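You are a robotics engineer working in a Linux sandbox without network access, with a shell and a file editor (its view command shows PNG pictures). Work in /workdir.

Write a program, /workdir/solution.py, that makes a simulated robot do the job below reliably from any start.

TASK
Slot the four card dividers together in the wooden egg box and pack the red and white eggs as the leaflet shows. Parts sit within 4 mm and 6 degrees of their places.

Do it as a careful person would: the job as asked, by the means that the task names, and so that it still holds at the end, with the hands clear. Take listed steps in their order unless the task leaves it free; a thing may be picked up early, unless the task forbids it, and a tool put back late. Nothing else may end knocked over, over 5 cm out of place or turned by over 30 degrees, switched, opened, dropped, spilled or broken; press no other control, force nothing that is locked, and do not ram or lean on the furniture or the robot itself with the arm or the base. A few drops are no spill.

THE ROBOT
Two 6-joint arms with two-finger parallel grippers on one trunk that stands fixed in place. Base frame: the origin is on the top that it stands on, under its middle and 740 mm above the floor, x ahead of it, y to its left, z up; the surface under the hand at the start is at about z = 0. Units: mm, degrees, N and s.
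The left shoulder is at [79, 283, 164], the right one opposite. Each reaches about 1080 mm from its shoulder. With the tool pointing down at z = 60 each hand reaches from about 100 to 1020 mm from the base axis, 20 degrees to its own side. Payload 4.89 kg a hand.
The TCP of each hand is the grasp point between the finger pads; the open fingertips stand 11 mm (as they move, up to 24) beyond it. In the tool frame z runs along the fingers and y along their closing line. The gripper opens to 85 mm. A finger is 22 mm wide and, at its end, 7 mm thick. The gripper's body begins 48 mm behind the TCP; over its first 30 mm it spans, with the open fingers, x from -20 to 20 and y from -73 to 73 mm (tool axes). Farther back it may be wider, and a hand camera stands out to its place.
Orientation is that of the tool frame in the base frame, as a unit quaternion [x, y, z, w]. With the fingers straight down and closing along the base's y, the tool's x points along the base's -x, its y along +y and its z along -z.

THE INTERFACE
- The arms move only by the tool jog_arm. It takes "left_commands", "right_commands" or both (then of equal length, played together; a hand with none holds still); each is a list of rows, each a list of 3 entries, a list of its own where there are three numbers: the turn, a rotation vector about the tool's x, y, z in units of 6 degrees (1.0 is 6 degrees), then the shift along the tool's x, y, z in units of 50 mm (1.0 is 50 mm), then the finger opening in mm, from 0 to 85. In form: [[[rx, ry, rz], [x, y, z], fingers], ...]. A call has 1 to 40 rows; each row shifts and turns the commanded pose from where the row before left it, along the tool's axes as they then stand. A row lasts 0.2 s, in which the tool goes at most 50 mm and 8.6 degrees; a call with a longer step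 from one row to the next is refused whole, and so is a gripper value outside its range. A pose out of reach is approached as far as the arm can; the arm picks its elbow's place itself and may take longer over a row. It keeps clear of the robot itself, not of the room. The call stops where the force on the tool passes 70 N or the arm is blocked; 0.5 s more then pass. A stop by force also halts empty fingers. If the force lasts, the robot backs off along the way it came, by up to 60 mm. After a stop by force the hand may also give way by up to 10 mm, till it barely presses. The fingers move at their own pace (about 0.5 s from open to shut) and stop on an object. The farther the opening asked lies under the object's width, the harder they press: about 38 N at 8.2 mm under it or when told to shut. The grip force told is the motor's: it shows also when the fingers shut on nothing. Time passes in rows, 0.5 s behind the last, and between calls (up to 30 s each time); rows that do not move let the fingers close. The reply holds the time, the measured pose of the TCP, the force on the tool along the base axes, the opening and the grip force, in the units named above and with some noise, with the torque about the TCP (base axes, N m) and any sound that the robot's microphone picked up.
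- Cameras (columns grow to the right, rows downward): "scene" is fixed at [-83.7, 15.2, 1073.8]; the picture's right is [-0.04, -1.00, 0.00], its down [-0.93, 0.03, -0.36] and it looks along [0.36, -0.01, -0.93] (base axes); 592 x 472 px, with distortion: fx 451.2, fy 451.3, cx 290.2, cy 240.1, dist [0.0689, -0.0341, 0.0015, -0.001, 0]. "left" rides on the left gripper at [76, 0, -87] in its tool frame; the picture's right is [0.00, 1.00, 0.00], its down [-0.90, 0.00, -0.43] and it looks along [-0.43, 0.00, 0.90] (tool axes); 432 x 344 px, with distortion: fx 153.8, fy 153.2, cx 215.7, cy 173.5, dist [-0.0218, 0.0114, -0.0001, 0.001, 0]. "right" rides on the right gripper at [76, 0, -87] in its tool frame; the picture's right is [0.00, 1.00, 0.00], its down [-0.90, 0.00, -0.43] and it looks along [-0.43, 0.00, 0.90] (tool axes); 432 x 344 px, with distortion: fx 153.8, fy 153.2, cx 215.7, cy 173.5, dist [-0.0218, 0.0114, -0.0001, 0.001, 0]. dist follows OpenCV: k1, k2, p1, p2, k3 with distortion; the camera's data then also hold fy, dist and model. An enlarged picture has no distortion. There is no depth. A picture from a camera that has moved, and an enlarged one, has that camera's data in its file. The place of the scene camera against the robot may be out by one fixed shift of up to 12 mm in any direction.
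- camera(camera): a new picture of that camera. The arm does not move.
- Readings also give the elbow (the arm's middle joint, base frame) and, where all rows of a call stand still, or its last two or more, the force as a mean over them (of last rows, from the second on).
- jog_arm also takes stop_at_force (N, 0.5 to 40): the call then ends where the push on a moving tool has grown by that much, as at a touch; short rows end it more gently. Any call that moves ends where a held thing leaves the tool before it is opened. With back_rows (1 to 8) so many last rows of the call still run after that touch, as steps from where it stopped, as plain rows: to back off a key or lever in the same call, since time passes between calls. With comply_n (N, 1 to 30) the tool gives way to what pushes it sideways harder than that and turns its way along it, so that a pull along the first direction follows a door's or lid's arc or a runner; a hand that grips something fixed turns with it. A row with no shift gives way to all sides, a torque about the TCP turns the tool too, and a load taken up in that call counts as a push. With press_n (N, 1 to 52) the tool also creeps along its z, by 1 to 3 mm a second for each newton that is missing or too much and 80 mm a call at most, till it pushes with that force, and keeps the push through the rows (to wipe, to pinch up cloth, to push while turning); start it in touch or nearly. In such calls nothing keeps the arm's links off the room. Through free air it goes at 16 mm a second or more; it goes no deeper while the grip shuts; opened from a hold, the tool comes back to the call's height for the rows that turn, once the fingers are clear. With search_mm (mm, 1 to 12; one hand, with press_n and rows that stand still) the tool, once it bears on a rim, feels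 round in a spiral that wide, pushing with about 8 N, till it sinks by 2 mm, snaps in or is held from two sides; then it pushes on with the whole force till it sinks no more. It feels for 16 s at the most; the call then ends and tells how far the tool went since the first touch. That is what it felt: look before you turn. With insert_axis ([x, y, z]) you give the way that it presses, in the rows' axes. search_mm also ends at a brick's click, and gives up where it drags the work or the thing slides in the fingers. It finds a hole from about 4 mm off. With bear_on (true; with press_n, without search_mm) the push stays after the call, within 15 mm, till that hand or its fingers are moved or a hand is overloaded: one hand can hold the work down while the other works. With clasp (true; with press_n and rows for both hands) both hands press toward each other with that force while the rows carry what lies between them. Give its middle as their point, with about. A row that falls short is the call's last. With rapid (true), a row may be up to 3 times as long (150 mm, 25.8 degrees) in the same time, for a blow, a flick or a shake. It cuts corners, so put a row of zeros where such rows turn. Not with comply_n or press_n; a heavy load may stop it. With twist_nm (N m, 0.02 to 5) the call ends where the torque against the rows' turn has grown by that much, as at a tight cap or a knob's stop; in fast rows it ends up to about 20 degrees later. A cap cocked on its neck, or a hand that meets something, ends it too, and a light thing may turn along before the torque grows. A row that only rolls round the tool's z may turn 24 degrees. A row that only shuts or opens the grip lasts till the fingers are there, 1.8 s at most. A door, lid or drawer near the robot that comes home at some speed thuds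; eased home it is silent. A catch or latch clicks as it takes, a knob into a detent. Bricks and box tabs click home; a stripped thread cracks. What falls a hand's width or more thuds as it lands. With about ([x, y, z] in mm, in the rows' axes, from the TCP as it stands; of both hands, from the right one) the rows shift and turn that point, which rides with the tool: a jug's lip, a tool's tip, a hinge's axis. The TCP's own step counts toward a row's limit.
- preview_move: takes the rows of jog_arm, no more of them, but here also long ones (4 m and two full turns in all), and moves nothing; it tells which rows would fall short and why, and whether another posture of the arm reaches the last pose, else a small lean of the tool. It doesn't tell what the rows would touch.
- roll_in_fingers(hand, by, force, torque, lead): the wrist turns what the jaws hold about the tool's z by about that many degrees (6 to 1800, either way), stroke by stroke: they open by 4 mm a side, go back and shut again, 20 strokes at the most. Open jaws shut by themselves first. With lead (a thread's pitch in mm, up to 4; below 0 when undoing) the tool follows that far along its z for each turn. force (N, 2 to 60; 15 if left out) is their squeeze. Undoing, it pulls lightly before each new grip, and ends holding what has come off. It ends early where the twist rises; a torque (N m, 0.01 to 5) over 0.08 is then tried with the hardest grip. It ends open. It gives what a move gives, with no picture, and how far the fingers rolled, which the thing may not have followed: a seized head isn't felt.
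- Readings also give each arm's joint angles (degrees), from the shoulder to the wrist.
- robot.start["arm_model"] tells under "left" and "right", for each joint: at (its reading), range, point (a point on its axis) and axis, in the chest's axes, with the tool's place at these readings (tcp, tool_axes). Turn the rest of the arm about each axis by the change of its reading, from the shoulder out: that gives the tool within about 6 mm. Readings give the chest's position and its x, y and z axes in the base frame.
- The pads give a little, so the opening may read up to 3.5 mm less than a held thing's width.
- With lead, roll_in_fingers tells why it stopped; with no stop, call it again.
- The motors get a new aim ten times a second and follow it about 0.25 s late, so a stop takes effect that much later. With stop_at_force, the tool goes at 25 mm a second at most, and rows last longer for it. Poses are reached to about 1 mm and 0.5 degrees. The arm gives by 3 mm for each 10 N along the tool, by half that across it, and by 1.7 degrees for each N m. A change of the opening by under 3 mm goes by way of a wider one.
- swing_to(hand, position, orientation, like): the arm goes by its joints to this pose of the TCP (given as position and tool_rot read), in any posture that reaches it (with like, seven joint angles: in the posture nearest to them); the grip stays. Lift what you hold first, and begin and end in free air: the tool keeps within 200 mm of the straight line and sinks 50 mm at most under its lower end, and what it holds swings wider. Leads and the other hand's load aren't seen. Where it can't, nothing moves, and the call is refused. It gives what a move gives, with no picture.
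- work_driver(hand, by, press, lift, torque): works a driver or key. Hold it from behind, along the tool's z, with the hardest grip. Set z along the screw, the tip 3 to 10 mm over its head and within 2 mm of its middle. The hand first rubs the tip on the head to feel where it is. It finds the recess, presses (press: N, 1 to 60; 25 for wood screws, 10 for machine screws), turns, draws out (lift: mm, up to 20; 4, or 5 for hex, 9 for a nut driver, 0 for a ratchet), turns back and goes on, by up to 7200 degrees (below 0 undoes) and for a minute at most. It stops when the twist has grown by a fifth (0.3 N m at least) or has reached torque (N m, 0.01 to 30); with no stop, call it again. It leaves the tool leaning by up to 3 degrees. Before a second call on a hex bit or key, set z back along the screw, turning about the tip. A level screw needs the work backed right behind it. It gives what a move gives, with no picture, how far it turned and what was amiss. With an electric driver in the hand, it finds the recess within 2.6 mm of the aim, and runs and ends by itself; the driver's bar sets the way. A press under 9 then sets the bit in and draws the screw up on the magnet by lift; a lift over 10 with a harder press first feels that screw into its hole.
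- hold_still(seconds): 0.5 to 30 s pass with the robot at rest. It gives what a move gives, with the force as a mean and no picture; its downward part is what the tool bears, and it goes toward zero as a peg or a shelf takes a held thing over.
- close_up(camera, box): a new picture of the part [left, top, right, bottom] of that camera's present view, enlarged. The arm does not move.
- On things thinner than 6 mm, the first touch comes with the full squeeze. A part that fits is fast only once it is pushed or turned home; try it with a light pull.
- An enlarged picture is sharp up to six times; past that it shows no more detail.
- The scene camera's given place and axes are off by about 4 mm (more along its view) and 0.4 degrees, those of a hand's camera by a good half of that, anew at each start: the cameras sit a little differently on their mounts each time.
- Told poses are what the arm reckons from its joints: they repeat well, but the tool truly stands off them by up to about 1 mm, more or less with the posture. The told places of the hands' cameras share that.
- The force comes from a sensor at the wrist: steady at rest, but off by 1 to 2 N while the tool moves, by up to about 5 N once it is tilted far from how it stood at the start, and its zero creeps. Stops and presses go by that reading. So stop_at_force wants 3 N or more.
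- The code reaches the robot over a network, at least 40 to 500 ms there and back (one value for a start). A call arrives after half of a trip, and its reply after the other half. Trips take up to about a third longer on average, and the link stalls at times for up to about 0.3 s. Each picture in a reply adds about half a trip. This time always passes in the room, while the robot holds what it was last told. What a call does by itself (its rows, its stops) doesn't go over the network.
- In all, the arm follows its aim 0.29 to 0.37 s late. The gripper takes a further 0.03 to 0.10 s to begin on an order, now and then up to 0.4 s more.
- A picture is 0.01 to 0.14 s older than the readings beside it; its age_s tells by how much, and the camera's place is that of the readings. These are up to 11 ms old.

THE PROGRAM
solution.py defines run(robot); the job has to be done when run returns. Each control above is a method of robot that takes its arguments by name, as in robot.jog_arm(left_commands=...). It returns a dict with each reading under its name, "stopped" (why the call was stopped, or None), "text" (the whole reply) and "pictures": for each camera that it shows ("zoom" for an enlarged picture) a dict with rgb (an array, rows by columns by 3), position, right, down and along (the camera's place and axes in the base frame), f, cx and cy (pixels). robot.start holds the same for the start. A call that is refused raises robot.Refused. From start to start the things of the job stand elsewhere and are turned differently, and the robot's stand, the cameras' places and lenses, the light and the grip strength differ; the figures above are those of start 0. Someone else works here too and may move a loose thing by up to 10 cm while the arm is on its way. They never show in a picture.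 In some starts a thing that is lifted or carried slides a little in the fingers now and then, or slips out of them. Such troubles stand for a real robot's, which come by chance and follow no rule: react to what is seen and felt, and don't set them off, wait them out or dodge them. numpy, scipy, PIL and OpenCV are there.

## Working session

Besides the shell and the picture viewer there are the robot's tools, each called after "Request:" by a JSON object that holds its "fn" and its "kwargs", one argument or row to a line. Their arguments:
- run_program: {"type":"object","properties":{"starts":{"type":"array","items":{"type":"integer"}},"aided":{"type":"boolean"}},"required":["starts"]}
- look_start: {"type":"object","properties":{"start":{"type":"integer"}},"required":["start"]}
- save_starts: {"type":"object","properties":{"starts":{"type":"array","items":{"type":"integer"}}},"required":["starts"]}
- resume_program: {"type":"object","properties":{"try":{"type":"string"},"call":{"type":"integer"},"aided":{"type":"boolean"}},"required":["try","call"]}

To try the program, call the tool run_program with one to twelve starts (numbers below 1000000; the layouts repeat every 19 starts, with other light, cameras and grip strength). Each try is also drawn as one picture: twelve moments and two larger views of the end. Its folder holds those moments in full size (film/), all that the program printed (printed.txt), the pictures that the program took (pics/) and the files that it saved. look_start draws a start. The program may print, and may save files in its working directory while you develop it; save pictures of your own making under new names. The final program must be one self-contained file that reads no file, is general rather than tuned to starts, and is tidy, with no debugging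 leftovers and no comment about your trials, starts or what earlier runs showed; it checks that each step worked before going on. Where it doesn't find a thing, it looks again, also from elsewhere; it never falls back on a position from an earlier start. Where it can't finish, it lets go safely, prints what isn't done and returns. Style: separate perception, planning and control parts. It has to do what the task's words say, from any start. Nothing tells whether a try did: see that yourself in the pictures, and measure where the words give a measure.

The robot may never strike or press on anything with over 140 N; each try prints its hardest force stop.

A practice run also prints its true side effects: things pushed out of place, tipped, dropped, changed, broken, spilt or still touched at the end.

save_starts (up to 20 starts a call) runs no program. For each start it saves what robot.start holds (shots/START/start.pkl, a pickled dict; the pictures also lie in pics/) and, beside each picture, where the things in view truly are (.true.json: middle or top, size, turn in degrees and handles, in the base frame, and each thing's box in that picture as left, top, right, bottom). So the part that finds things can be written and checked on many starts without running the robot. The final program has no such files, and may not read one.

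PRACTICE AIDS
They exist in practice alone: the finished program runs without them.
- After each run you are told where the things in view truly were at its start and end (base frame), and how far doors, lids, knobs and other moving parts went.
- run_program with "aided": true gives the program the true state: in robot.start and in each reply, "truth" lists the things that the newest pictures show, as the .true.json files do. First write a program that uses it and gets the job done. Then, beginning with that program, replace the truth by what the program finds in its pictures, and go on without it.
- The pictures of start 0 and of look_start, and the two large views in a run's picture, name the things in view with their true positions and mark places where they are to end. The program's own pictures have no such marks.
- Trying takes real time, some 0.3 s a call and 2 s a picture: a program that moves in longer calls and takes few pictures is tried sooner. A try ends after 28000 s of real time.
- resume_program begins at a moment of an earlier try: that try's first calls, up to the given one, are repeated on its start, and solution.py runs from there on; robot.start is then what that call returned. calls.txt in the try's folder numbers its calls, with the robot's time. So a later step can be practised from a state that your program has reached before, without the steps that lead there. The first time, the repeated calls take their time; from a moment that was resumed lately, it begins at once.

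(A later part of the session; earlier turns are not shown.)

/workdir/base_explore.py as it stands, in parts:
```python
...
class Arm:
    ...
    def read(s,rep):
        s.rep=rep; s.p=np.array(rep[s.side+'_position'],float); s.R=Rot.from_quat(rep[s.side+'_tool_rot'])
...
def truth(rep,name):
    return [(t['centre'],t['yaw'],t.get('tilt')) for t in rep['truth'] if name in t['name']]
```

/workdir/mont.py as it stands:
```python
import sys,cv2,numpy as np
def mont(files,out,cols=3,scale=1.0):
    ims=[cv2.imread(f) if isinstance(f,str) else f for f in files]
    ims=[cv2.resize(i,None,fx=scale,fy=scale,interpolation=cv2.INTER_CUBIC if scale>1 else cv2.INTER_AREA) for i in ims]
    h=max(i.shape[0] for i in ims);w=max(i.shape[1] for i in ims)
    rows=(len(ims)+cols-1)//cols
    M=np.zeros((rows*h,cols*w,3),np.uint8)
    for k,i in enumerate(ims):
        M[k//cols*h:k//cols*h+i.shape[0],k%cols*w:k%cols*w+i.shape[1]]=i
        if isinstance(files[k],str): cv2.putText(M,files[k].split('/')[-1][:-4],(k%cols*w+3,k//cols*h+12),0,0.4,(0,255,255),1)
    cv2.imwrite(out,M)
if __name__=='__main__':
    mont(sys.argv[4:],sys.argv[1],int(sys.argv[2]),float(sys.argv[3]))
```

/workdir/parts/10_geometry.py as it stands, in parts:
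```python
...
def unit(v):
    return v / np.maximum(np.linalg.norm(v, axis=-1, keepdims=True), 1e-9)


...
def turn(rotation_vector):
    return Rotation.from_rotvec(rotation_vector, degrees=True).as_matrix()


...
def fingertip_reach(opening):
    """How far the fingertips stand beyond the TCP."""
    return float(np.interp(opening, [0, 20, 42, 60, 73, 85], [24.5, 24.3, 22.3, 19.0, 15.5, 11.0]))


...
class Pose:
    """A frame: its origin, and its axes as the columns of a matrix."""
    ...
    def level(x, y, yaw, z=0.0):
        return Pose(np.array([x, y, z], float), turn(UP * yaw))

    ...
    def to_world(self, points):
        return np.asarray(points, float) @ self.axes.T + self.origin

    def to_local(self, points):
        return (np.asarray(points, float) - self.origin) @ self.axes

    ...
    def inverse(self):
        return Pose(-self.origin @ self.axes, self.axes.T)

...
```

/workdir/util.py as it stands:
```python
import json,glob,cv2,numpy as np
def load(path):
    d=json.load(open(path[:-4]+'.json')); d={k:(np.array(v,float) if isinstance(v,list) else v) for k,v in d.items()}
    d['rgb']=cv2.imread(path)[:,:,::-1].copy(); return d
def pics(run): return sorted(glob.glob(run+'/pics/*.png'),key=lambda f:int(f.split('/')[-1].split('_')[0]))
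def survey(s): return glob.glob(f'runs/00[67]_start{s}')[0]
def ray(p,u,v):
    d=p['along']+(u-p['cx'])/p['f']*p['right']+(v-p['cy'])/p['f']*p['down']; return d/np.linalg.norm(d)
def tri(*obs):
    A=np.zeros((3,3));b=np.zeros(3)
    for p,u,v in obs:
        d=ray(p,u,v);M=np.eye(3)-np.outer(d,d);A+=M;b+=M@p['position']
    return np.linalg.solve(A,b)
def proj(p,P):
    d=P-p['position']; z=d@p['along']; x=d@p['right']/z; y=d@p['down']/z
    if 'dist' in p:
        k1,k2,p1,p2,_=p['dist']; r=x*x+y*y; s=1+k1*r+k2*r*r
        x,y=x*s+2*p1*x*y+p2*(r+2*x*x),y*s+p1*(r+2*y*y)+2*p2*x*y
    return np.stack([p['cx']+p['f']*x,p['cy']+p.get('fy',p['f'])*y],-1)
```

```bash
cd /workdir; df -h . | tail -1
cat > parts/20_view.py <<'EOF'
# =============================================================================
# Perception: pictures
# =============================================================================

WORK_X, WORK_Y = (-20.0, 720.0), (-720.0, 580.0)      # the part of the table that is searched


def brightness(logs):
    return logs.mean(axis=-1)


def coolness(logs):
    """Low on wood and cloth, middling on white and grey things, high on the cards."""
    return logs[..., 2] - logs[..., 0]


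def redness(logs):
    """Near zero or below on everything but the red eggs."""
    return 0.6 * logs[..., 0] + 0.4 * logs[..., 2] - logs[..., 1]


def grid(xs, ys, z=0.0):
    x, y = np.meshgrid(xs, ys, indexing="ij")
    return np.stack([x, y, np.full(x.shape, z)], axis=-1)


def seen_mean(values, axis, least=0.5):
    """The mean of the samples that were seen; NaN where too few were."""
    seen = np.isfinite(values)
    mean = np.where(seen, values, 0).sum(axis=axis) / np.maximum(seen.sum(axis=axis), 1)
    return np.where(seen.mean(axis=axis) >= least, mean, np.nan)


def peak_place(values, index):
    """The place of a peak to a fraction of a sample."""
    if not 0 < index < len(values) - 1:
        return float(index)
    before, at, after = values[index - 1:index + 2]
    return index + float(np.clip(0.5 * (after - before) / max(2 * at - before - after, 1e-9), -0.5, 0.5))


def disc(radius):
    return cv2.getStructuringElement(cv2.MORPH_ELLIPSE, (2 * int(radius) + 1,) * 2)


def block_corners(xs, ys, zs):
    return np.array(list(itertools.product(xs, ys, zs)), float)


class View:
    """A picture of a hand camera as logarithms of its colours, with NaN where something hides the table."""

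    def __init__(self, picture, tool, mount, opening):
        self.tool, self.camera = tool, tool @ mount
        self.focal = np.array([picture["f"], picture.get("fy", picture["f"])])
        self.middle = np.array([picture["cx"], picture["cy"]])
        rgb = np.asarray(picture["rgb"], np.float32)
        if picture.get("dist") is not None:
            matrix = np.array([[self.focal[0], 0, self.middle[0]], [0, self.focal[1], self.middle[1]], [0, 0, 1]])
            maps = cv2.initUndistortRectifyMap(matrix, np.asarray(picture["dist"], float), None, matrix,
                                               rgb.shape[1::-1], cv2.CV_32FC1)
            rgb = cv2.remap(rgb, *maps, cv2.INTER_LINEAR, borderMode=cv2.BORDER_REPLICATE)
        self.logs = np.log(cv2.GaussianBlur(rgb, (0, 0), 0.6) + 8)
        self._hide_hand(opening)

    def _hide_hand(self, opening):
        face, tip = opening / 2, fingertip_reach(opening)
        pad = block_corners([-13, 13], [face - 1.5, face + 16], [tip + 1.5, tip - 45])
        linkage = np.concatenate([block_corners([-21, 21], [face - 2, face + 36], [tip - 39]),
                                  block_corners([-21, 21], [0, 76], [-90])])
        for side in ([1, 1, 1], [1, -1, 1]):
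            self.hide(self.tool.to_world(pad * side))
            self.hide(self.tool.to_world(linkage * side))
        self.hide(self.tool.to_world(block_corners([-30, 30], [-40, 40], [-46, -90])))

    def hide(self, points):
        """Blank what a convex thing with these corners covers."""
        pixels = self.project(points).reshape(-1, 2)
        pixels = pixels[np.isfinite(pixels[:, 0])]
        if len(pixels) >= 3:
            mask = np.zeros(self.logs.shape[:2], np.uint8)
            cv2.fillConvexPoly(mask, cv2.convexHull(np.round(pixels).astype(np.int32)), 1)
            self.logs[mask > 0] = np.nan

    def hide_spheres(self, centres, radii):
        """Blank what the convex hull of these spheres covers."""
        sight = unit(centres - self.camera.origin)[:, None]
        across = unit(np.cross(sight, self.camera.axes[:, 1]))
        angles = np.linspace(0, 2 * np.pi, 20, endpoint=False)[:, None]
        ring = np.cos(angles) * across + np.sin(angles) * np.cross(sight, across)
        self.hide(centres[:, None] + ring * np.reshape(radii, (-1, 1, 1)))

    def project(self, points):
        local = self.camera.to_local(points)
        depth = np.where(local[..., 2:] > 10, local[..., 2:], np.nan)
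        return local[..., :2] / depth * self.focal + self.middle

    def sample(self, points):
        """The colours at a 2-D array of points."""
        pixels = np.nan_to_num(self.project(points), nan=-9).astype(np.float32)
        return cv2.remap(self.logs, pixels, None, cv2.INTER_LINEAR, borderValue=(np.nan,) * 3)

    def share_seen(self, centre, half_width):
        """How much of a level square round this point is in sight."""
        steps = np.linspace(-half_width, half_width, 7)
        return float(np.isfinite(self.sample(grid(steps, steps) + centre)).mean())

    def onto_height(self, points, height):
        """Slide points along their lines of sight to this height."""
        sight = points - self.camera.origin
        return self.camera.origin + sight * (height - self.camera.origin[2]) / sight[..., 2:]

    def pixel_size(self, point):
        return float(self.camera.to_local(point)[2] / self.focal[0])

    def table_colour(self):
        points = grid(np.arange(60.0, 520.0, 8.0), np.arange(*WORK_Y, 8.0))
        return np.nanmedian(self.sample(points), axis=(0, 1))


def along_mean(image, length, axis):
    return ndimage.uniform_filter1d(image, int(length) // 2 * 2 + 1, axis=axis, mode="constant")


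def shifted(image, steps, axis):
    """The image read so many samples farther along an axis."""
    return np.roll(image, -int(round(steps)), axis=axis)


EOF
cat > parts/21_box.py <<'EOF'
# =============================================================================
# Perception: the box, and the hand cameras' mounts measured on it
# =============================================================================

RIM_PIECES = np.array([-62.0, -42.0, -10.0, 10.0, 42.0, 62.0])   # along a wall, clear of the grooves


def search_box(view, around, reach):
    """The rough place of the box: where four bright, wood-coloured ridges form its rim."""
    step = 2.5
    steps = np.arange(-reach - 100, reach + 100, step)
    points = grid(steps, steps, BOX_RIM)
    wood = coolness(view.table_colour())
    middle = (BOX_OUTER + BOX_INNER) / 2 / step
    best_score, best = 0.3, None
    for yaw in np.arange(-45.0, 45.0, 2.0):
        frame = Pose.level(around[0], around[1], yaw)
        logs = view.sample(frame.to_world(points))
        light = logs[..., 0] + logs[..., 1]
        wooden = coolness(logs) < wood + 0.2
        walls = []
        for axis, sign in itertools.product((0, 1), (1, -1)):
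            inner = shifted(light, -sign, axis) - shifted(light, -4 * sign, axis)
            outer = shifted(light, sign, axis) - shifted(light, 4 * sign, axis)
            ridge = np.nan_to_num(np.clip(inner / 0.3, -1, 1) * 0.6 + np.clip(outer / 0.3, 0, 1) * 0.4) * wooden
            walls.append(shifted(along_mean(ridge, 2 * BOX_INNER / step, 1 - axis), sign * middle, axis))
        score = (np.mean(walls, axis=0) + np.min(walls, axis=0)) / 2
        place = np.unravel_index(score.argmax(), score.shape)
        if score[place] > best_score:
            best_score, best = score[place], Pose.level(*frame.to_world(points[place])[:2], yaw)
    return best


def rim_edges(view, box, reach):
    """Points on the edges of the rim, each as wall number, distance from the middle and place seen."""
    step = 0.2
    offsets = np.arange(-reach - 4, reach + 4, step)
    blur = max(0.3, 0.7 * view.pixel_size(box.origin)) / step
    pieces, slopes = [], []
    for wall, edge, along in itertools.product(range(4), (BOX_INNER, BOX_OUTER), RIM_PIECES):
        frame = box @ Pose.level(0, 0, 90 * wall)
        logs = view.sample(frame.to_world(grid(edge + offsets, along + np.linspace(-9, 9, 37), BOX_RIM)))
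        slope = ndimage.gaussian_filter1d(np.exp(seen_mean(logs[..., :2].mean(axis=-1), 1)), blur, order=1)
        slope = np.nan_to_num(slope / np.exp(seen_mean(logs[..., :2].ravel(), 0, 0.1))) / step
        pieces.append((wall, edge, along))
        slopes.append(np.maximum(slope, 0) if edge == BOX_INNER else np.maximum(-slope, 0.4 * slope))
    walls, edges, alongs = np.array(pieces).T
    votes = np.tanh(np.array(slopes) / 0.15) * np.where(edges == BOX_INNER, 1.0, 0.5)[:, None]
    signs = np.where(walls < 2, 1, -1)

    shifts = np.arange(-reach, reach, step)
    best_score, expected = -1.0, None
    for twist, growth in itertools.product(np.linspace(-0.04, 0.04, 21), np.linspace(-2.4, 2.4, 13)):
        moves = signs[:, None] * shifts + (growth - twist * alongs)[:, None]
        indices = np.clip(np.round((moves - offsets[0]) / step).astype(int), 0, len(offsets) - 1)
        gains = np.take_along_axis(votes, indices, axis=1)
        totals = np.array([gains[walls % 2 == pair].sum(axis=0) for pair in (0, 1)])
        if totals.max(axis=1).sum() > best_score:
            best_score = totals.max(axis=1).sum()
            expected = indices[np.arange(len(walls)), totals.argmax(axis=1)[walls.astype(int) % 2]]

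    found = []
    for (wall, edge, along), slope, index in zip(pieces, slopes, expected):
        low = max(index - 6, 0)
        peak = low + int(slope[low:index + 7].argmax())
        if abs(peak - index) < 6 and slope[peak] > 0.035:
            offset = offsets[0] + step * peak_place(slope, peak)
            found.append([wall, edge, *(box @ Pose.level(0, 0, 90 * wall)).to_world([edge + offset, along, BOX_RIM])])
    return np.array(found).reshape(-1, 5)


def rim_misfit(edges, view, camera, box):
    """How far the edge points lie off the box's rim if the picture was taken from this camera pose."""
    sight = view.camera.to_local(edges[:, 2:]) @ camera.axes.T
    points = box.to_local(camera.origin + sight * (box.origin[2] + BOX_RIM - camera.origin[2]) / sight[:, 2:])
    angles = edges[:, 0] * np.pi / 2
    return points[:, 0] * np.cos(angles) + points[:, 1] * np.sin(angles) - edges[:, 1]


def fit_box(view, guess, reach=7.0):
    """The exact pose of the box from a close picture, or None if it isn't near the guess."""
    edges = rim_edges(view, guess, reach)
    if len(edges) < 14:
        return None

    def residuals(values):
        return np.append(rim_misfit(edges, view, view.camera, Pose.level(*values)), 0.15 * values[3])

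    fit = least_squares(residuals, [*guess.origin[:2], guess.yaw, 0.0], loss="cauchy", f_scale=0.3)
    good = edges[np.abs(fit.fun[:-1]) < 0.35 + 0.4 * view.pixel_size(guess.origin)]
    per_wall = np.bincount(good[good[:, 1] == BOX_INNER, 0].astype(int), minlength=4)
    if len(good) < max(14, 0.7 * len(edges)) or (per_wall >= 2).sum() < 3:
        return None
    return Pose.level(*fit.x)


def fit_mount(views, boxes, mount):
    """The camera's pose on the tool that makes pictures from several sides agree on one box."""
    edges = [rim_edges(view, box, 1.0) for view, box in zip(views, boxes)]

    def corrected(values):
        return mount @ Pose(values[:3], turn(values[3:6]))

    def residuals(values):
        box = Pose.level(*values[6:])
        misfits = [rim_misfit(e, view, view.tool @ corrected(values), box) for e, view in zip(edges, views)]
        return np.concatenate(misfits + [values[:3] * 0.08, values[3:6] * 0.8, values[9:] * 0.4])

    start = np.r_[np.zeros(6), np.mean([box.origin[:2] for box in boxes], axis=0), boxes[0].yaw, 0.0]
    fit = least_squares(residuals, start, loss="soft_l1", f_scale=0.3)
    return corrected(fit.x), Pose.level(*fit.x[6:]), float(np.percentile(np.abs(fit.fun), 80))


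EOF
cat > parts/24_room.py <<'EOF'
# =============================================================================
# Perception: the leaflet, the tray and the cloth
# =============================================================================

MAP_STEP = 3.0
MAP_POINTS = grid(np.arange(*WORK_X, MAP_STEP), np.arange(*WORK_Y, MAP_STEP))
PLAN_MIDDLE, PLAN_PITCH = (67.0, -128.0), 31.5      # the leaflet's view from above, up and along the sheet


def sheet_frame(leaflet):
    """Axes in the printed face: x up the sheet from the middle of its lower edge, y along that edge."""
    return leaflet @ Pose(np.zeros(3), turn([0.0, LEAFLET_LEAN - 90.0, 0.0]))


def find_leaflet(views):
    """A level frame at the middle of the leaflet's lower edge, from its bright margin."""
    half = LEAFLET_WIDTH / 2
    border = [((0, y), (1, 0)) for y in np.linspace(10 - half, half - 10, 24)]
    border += [((LEAFLET_LENGTH, y), (-1, 0)) for y in np.linspace(10 - half, half - 10, 8)]
    border += [((x, side * half), (0, -side)) for x in np.linspace(10, LEAFLET_LENGTH - 10, 14) for side in (1, -1)]
    places, inward = (np.pad(np.array(column, float), ((0, 0), (0, 1))) for column in zip(*border))

    def best_of(xs, ys, yaws, gap):
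        origins = grid(xs, ys).reshape(-1, 1, 3)
        results = []
        for yaw in yaws:
            sheet = sheet_frame(Pose.level(0, 0, yaw))
            steps = [view.sample(origins + sheet.to_world(places + gap * inward))[..., 2]
                     - view.sample(origins + sheet.to_world(places - gap * inward))[..., 2] for view in views]
            score = np.nan_to_num(seen_mean(np.clip(np.hstack(steps) / 0.5, -1, 1), 1, 0.35))
            results.append((score.max(), *origins[score.argmax(), 0, :2], yaw))
        return max(results)

    _, x, y, yaw = best_of(np.arange(330.0, 680.0, 8.0), np.arange(-520.0, 450.0, 10.0), range(-36, 37, 3), 9.0)
    near = np.arange(-12.0, 12.1, 1.5)
    score, x, y, yaw = best_of(x + near, y + near, yaw + np.arange(-3.0, 3.1, 0.5), 3.0)
    return Pose.level(x, y, yaw) if score > 0.45 else None


def read_plan(view, leaflet):
    """The colours in the leaflet's view from above, by (ahead, left) cell; None if they aren't plain."""
    cells = list(itertools.product((-1, 0, 1), repeat=2))
    patch = grid(np.linspace(-6, 6, 5), np.linspace(-6, 6, 5)).reshape(1, -1, 3)
    middles = np.array([[*(np.array(PLAN_MIDDLE) + PLAN_PITCH * np.array(cell)), 0.0] for cell in cells])
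    sheet = sheet_frame(leaflet)
    around = view.sample(sheet.to_world(grid(*(np.linspace(-60, 60, 41) + middle for middle in PLAN_MIDDLE))))
    if np.isfinite(around).mean() < 0.7:
        return None
    paper = np.nanpercentile(coolness(around), 85)
    best_score, best = 0.7, None
    for shift in grid(np.arange(-9.0, 9.1, 1.5), np.arange(-9.0, 9.1, 1.5)).reshape(-1, 3):
        logs = view.sample(sheet.to_world(middles[:, None] + patch + shift))
        red = (redness(logs) > 0.3).mean(axis=1)
        white = ((redness(logs) < 0.15) & (coolness(logs) > paper - 0.3)).mean(axis=1)
        if np.maximum(red, white).min() > best_score:
            best_score = np.maximum(red, white).min()
            best = {cell: "red" if r > w else "white" for cell, r, w in zip(cells, red, white)}
    return best


def _large_patches(mask, least_area):
    count, labels, stats, _ = cv2.connectedComponentsWithStats(mask)
    return [labels == k for k in range(1, count) if stats[k, cv2.CC_STAT_AREA] * MAP_STEP ** 2 > least_area]


def find_clutter(view, leaflet, box):
    """Masks, on the table map, of the grey tray and the yellow cloth."""
    logs = view.sample(MAP_POINTS + UP * TRAY_PLATE) - view.table_colour()
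    in_front = leaflet.to_local(MAP_POINTS)
    in_front = (in_front[..., 0] < -8) | (np.abs(in_front[..., 1]) > LEAFLET_WIDTH / 2 + 90)
    grey = cv2.morphologyEx(((coolness(logs) > 0.4) & in_front).astype(np.uint8), cv2.MORPH_OPEN, disc(2))
    tray = np.zeros(grey.shape, np.uint8)
    cores = _large_patches(cv2.morphologyEx(ndimage.binary_fill_holes(grey).astype(np.uint8), cv2.MORPH_OPEN,
                                            disc(33 / MAP_STEP)), 15000)
    for core in cores:
        middle, size, angle = cv2.minAreaRect(cv2.findNonZero(core.astype(np.uint8)))
        cv2.fillConvexPoly(tray, np.round(cv2.boxPoints((middle, size, angle))).astype(np.int32), 1)

    logs = view.sample(MAP_POINTS + UP * 12) - view.table_colour()
    outside_box = np.abs(box.to_local(MAP_POINTS)[..., :2]).max(axis=-1) > BOX_OUTER + 25
    yellow = ((logs[..., 1] - logs[..., 2] > 0.3) & outside_box).astype(np.uint8)
    yellow = cv2.morphologyEx(cv2.morphologyEx(yellow, cv2.MORPH_OPEN, disc(1)), cv2.MORPH_CLOSE, disc(4))
    cloth = np.zeros(yellow.shape, bool)
    for patch in _large_patches(yellow, 2500):
        cloth |= ndimage.binary_fill_holes(patch)
    return tray > 0, cloth


EOF
cat > dev.py <<'EOF'
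import glob,time
for f in sorted(glob.glob('/workdir/parts/*.py')): exec(compile(open(f).read(),f,'exec'))
from util import load,pics,survey
from mont import mont
import json
np.set_printoptions(precision=2,suppress=True,linewidth=200)
_a=np.radians(25.4)
M0=Pose(CAMERA_IN_TOOL,np.array([[0,1,0],[-np.cos(_a),0,-np.sin(_a)],[-np.sin(_a),0,np.cos(_a)]]).T)
def vload(f,opening=85):
    p=load(f); cam=Pose(p['position'],np.array([p['right'],p['down'],p['along']]).T)
    v=View(p,cam@M0.inverse(),M0,opening); return v
def img(v): return np.clip(np.nan_to_num(np.exp(v.logs)-8),0,255).astype(np.uint8)[:,:,::-1].copy()
def poly(im,v,P,c=(0,255,0),closed=True):
    uv=v.project(P)
    if np.isfinite(uv).all(): cv2.polylines(im,[np.round(uv*16).astype(np.int32)],closed,c,1,cv2.LINE_AA,4)
def drawbox(im,v,b,c=(0,255,0)):
    for h in (BOX_INNER,BOX_OUTER): poly(im,v,b.to_world([[h,h,42],[h,-h,42],[-h,-h,42],[-h,h,42]]),c)
EOF
cat > t1.py <<'EOF'
from dev import *
ims=[]
for s in range(19):
    f=pics(survey(s)); vl,vz,vr=vload(f[3]),vload(f[4]),vload(f[5]); vrz=vload(f[6])
    t=time.time(); b=search_box(vl,(320,50),300); t1=time.time()-t
    b2=fit_box(vl,b) if b else None; t=time.time()
    lf=find_leaflet([vl,vr]); t2=time.time()-t
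    plan=read_plan(vl,lf) or read_plan(vr,lf)
    print(s,b and (b.origin,b.yaw),b2 and (b2.origin,round(b2.yaw,1)),lf.origin,round(lf.yaw,1),plan and ''.join(v[0] for v in plan.values()),round(t1,1),round(t2,1))
    im=img(vr); drawbox(im,vr,b)
    sh=sheet_frame(lf); poly(im,vr,sh.to_world([[0,210,0],[0,-210,0],[297,-210,0],[297,210,0]]))
    poly(im,vr,sh.to_world(np.array([[1,1,0],[1,-1,0],[-1,-1,0],[-1,1,0]])*PLAN_PITCH+[*PLAN_MIDDLE,0]),(255,0,0))
    for m,c in zip(find_clutter(vr,lf,b),((255,0,0),(255,0,255))):
        for k in cv2.findContours(m.astype(np.uint8),cv2.RETR_LIST,cv2.CHAIN_APPROX_SIMPLE)[0]: poly(im,vr,MAP_POINTS[k[:,0,1],k[:,0,0]]+UP*6,c)
    ims.append(im[:270])
mont(ims[:16],'tmp/a.png',4,0.9)
EOF
python3 t1.py
```

```text
/dev/vda        252G  1.6G   80G   2% /
0 (array([310.03,  71.37,   0.  ]), -7.0) (array([311.57,  70.15,  -1.27]), -8.3) [515.5  67.    0. ] 4.0 rwrwrwrwr 0.4 1.4
1 (array([254.84,  41.14,   0.  ]), -1.0) (array([253.99,  40.49,  -6.39]), 0.2) [471.   62.5   0. ] 1.5 rwrwrwrwr 0.3 1.3
2 (array([323.15,  89.4 ,   0.  ]), -23.000000000000004) (array([324.74,  89.09,  -2.92]), -23.5) [522.  118.5   0. ] 2.0 None 0.3 1.2
3 (array([340.24,   6.38,   0.  ]), -3.0000000000000004) (array([340.54,   9.73,  -0.75]), -3.1) [509.    2.5   0. ] 3.5 rwrwrwrwr 0.3 1.3
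4 (array([347.25,  93.1 ,   0.  ]), -21.0) None [514.   11.5   0. ] 2.5 rwrwrwrwr 0.3 1.2
5 (array([390.33, -88.87,   0.  ]), -3.0000000000000004) (array([392.48, -88.8 ,  -2.94]), -3.5) [514. -80.   0.] 1.0 rwrwrwrwr 0.3 1.2
6 (array([329.88,  68.94,   0.  ]), -7.0) (array([331.68,  67.19,  -6.52]), -7.7) [470.5  36.    0. ] 0.0 rwrwrwrwr 0.3 1.3
7 (array([284.14, 113.21,   0.  ]), 3.0000000000000004) (array([283.07, 112.64,  -2.61]), 3.1) [523.5  17.    0. ] -1.0 rwrwrwrwr 0.3 1.3
8 (array([281.05, 121.17,   0.  ]), -5.0) (array([281.05, 119.36,  -0.22]), -6.1) [511.  37.   0.] 0.0 rwrwrwrwr 0.3 1.2
9 (array([285.53,  80.61,   0.  ]), -1.0) (array([286.17,  79.44,  -5.1 ]), -1.8) [514. 156.   0.] 2.0 None 0.3 1.3
10 (array([205.92,  -3.95,   0.  ]), -31.0) (array([206.69,  -5.  ,   1.58]), -31.7) [463. -63.   0.] -5.0 rwrwrwrwr 0.3 1.4
11 (array([301.59, 102.19,   0.  ]), 1.0) (array([301.68, 101.71,  -1.57]), 2.5) [503.  37.   0.] -2.0 rwrwrwrwr 0.3 1.3
12 (array([298.2 ,  90.39,   0.  ]), -1.0) (array([298.54,  88.82,  -3.25]), -0.1) [510.5 191.5   0. ] -4.0 rwrwrwrwr 0.3 1.3
13 (array([301.85,  87.19,   0.  ]), 1.0) (array([301.98,  87.57,  -2.11]), 0.1) [515.5  64.5   0. ] 2.0 rwrwrwrwr 0.3 1.3
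14 (array([291.61,  18.47,   0.  ]), 3.0000000000000004) (array([291.1 ,  18.82,  -2.17]), 3.8) [ 522.  -117.5    0. ] 3.5 rwrwrwrwr 0.3 1.3
15 (array([284.48, -30.43,   0.  ]), -9.0) (array([286.56, -30.2 ,  -3.  ]), -10.2) [518.5  44.5   0. ] -0.5 rwrwrwrwr 0.3 1.3
16 (array([277.03,  23.25,   0.  ]), -1.0) (array([276.93,  22.53,  -3.48]), 0.4) [467.5  60.    0. ] 2.0 rwrwrwrwr 0.3 1.3
17 (array([251.64,   1.19,   0.  ]), -1.0) (array([251.08,   3.14,  -3.52]), -1.4) [519.  14.   0.] -1.5 rwrwrwrwr 0.3 1.3
18 (array([313.2 ,   9.88,   0.  ]), 1.0) (array([312.64,  12.89,   1.89]), 0.8) [523.5 -48.5   0. ] -1.0 rwrwrwrwr 0.3 1.4
```

View /workdir/tmp/a.png

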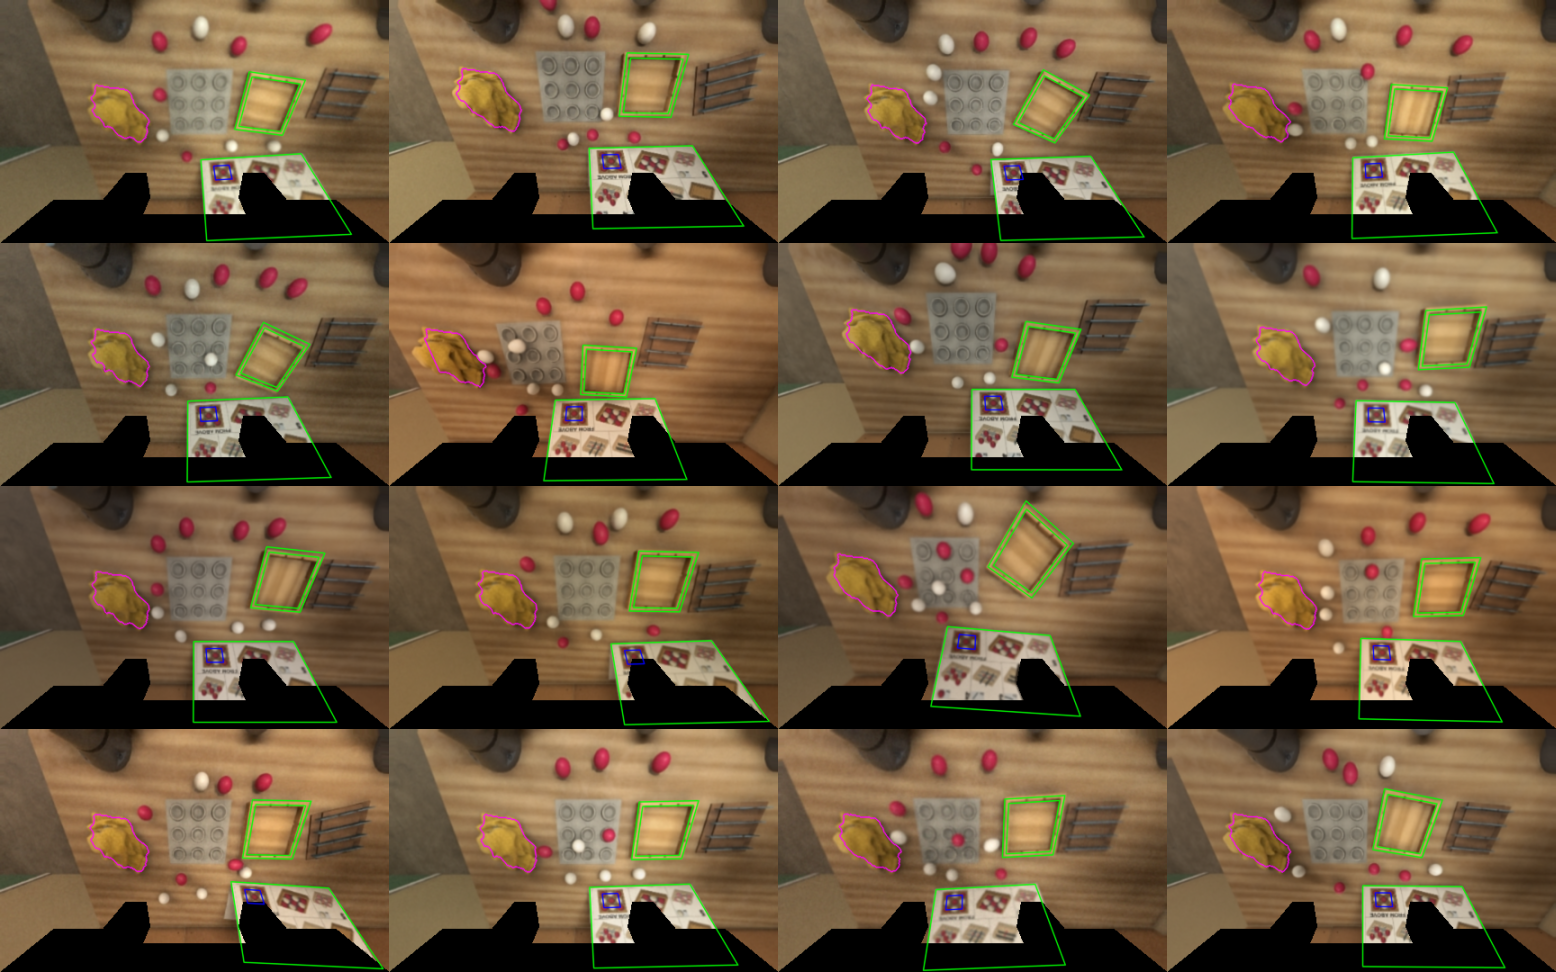

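```bash
cd /workdir; cat > t2.py <<'EOF'
from dev import *
ims=[]
for s in (1,4,6,11,12,16,18):
    T=json.load(open(survey(s)+'/truth.json')); f=pics(survey(s))
    for v in (vload(f[3]),vload(f[5])):
        tc=v.table_colour(); out=[]
        def col(c,h):
            st=np.linspace(-h,h,9); l=np.nanmedian(v.sample(grid(st,st)+np.array(c)),axis=(0,1))-tc
            return np.array([brightness(l),coolness(l),redness(l)])
        tray=[col(t['centre'],80) for t in T if 'tray' in t['name']][0]
        W=np.array([col(t['centre'],10) for t in T if 'white' in t['name']]);Rr=np.array([col(t['centre'],10) for t in T if 'red' in t['name']])
        print(s,np.exp(tc).round(),round(float(coolness(tc)),2),round(float(redness(tc)),2),'tray',tray,'W',np.nanmin(W,0),np.nanmax(W,0),'R',np.nanmin(Rr,0)[2].round(2))
for s in (0,4,7):
    f=pics(survey(s)); vl,vr=vload(f[3]),vload(f[5]); v=vload(f[7]); lf=find_leaflet([v]); sh=sheet_frame(lf)
    l=v.sample(sh.to_world(grid(np.arange(310,-10,-1.),np.arange(220,-220,-1.))))
    im=np.clip(np.nan_to_num(np.exp(l)-8),0,255).astype(np.uint8)[:,:,::-1].copy()
    for c in itertools.product((-1,0,1),repeat=2): cv2.circle(im,(int(220-PLAN_MIDDLE[1]-PLAN_PITCH*c[1]),int(310-PLAN_MIDDLE[0]-PLAN_PITCH*c[0])),2,(255,0,0))
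    ims.append(im)
mont(ims,'tmp/a.png',3)
EOF
python3 t2.py 2>&1 | grep -v -e Warn -e nanmed
```

```text
1 [157. 125.  92.] -0.53 0.01 tray [ 0.12  0.36 -0.02] W [ 0.49  0.38 -0.02] [ 0.68  0.42 -0.01] R 0.76
1 [148. 119.  85.] -0.55 -0.01 tray [ 0.12  0.37 -0.01] W [ 0.53  0.37 -0.01] [0.73 0.43 0.  ] R 0.79
4 [161. 130.  94.] -0.54 -0.01 tray [ 0.17  0.38 -0.01] W [ 0.39  0.34 -0.01] [0.66 0.43 0.  ] R 0.82
4 [131. 110.  79.] -0.51 -0.03 tray [ 0.17  0.4  -0.01] W [ 0.49  0.38 -0.01] [0.76 0.44 0.  ] R 0.85
6 [134. 108.  78.] -0.54 0.0 tray [ 0.14  0.37 -0.02] W [ 0.5   0.36 -0.02] [ 0.65  0.41 -0.01] R 0.72
6 [128. 106.  77.] -0.5 -0.01 tray [ 0.13  0.38 -0.01] W [ 0.52  0.38 -0.01] [ 0.75  0.4  -0.  ] R 0.81
11 [158. 119.  81.] -0.67 0.01 tray [0.19 0.36 0.  ] W [ 0.41  0.35 -0.01] [ 0.57  0.41 -0.  ] R 0.8
11 [158. 117.  76.] -0.73 0.01 tray [ 0.17  0.38 -0.  ] W [ 0.54  0.4  -0.01] [ 0.63  0.42 -0.  ] R 0.78
12 [142. 107.  73.] -0.67 0.01 tray [ 0.21  0.39 -0.03] W [ 0.41  0.34 -0.02] [ 0.67  0.42 -0.01] R 0.74
12 [158. 120.  82.] -0.66 0.01 tray [ 0.19  0.39 -0.01] W [ 0.52  0.39 -0.03] [ 0.73  0.47 -0.  ] R 0.77
16 [169. 130.  89.] -0.64 0.0 tray [ 0.19  0.36 -0.02] W [ 0.53  0.37 -0.02] [ 0.61  0.39 -0.01] R 0.86
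16 [146. 117.  78.] -0.62 -0.03 tray [ 0.22  0.4  -0.  ] W [ 0.66  0.42 -0.  ] [0.71 0.46 0.  ] R 0.84
18 [150. 121.  92.] -0.48 0.02 tray [ 0.1   0.33 -0.01] W [ 0.22  0.24 -0.01] [ 0.56  0.37 -0.  ] R 0.85
18 [129. 103.  74.] -0.55 -0.0 tray [ 0.07  0.37 -0.  ] W [ 0.51  0.37 -0.01] [ 0.71  0.43 -0.  ] R 0.84
```

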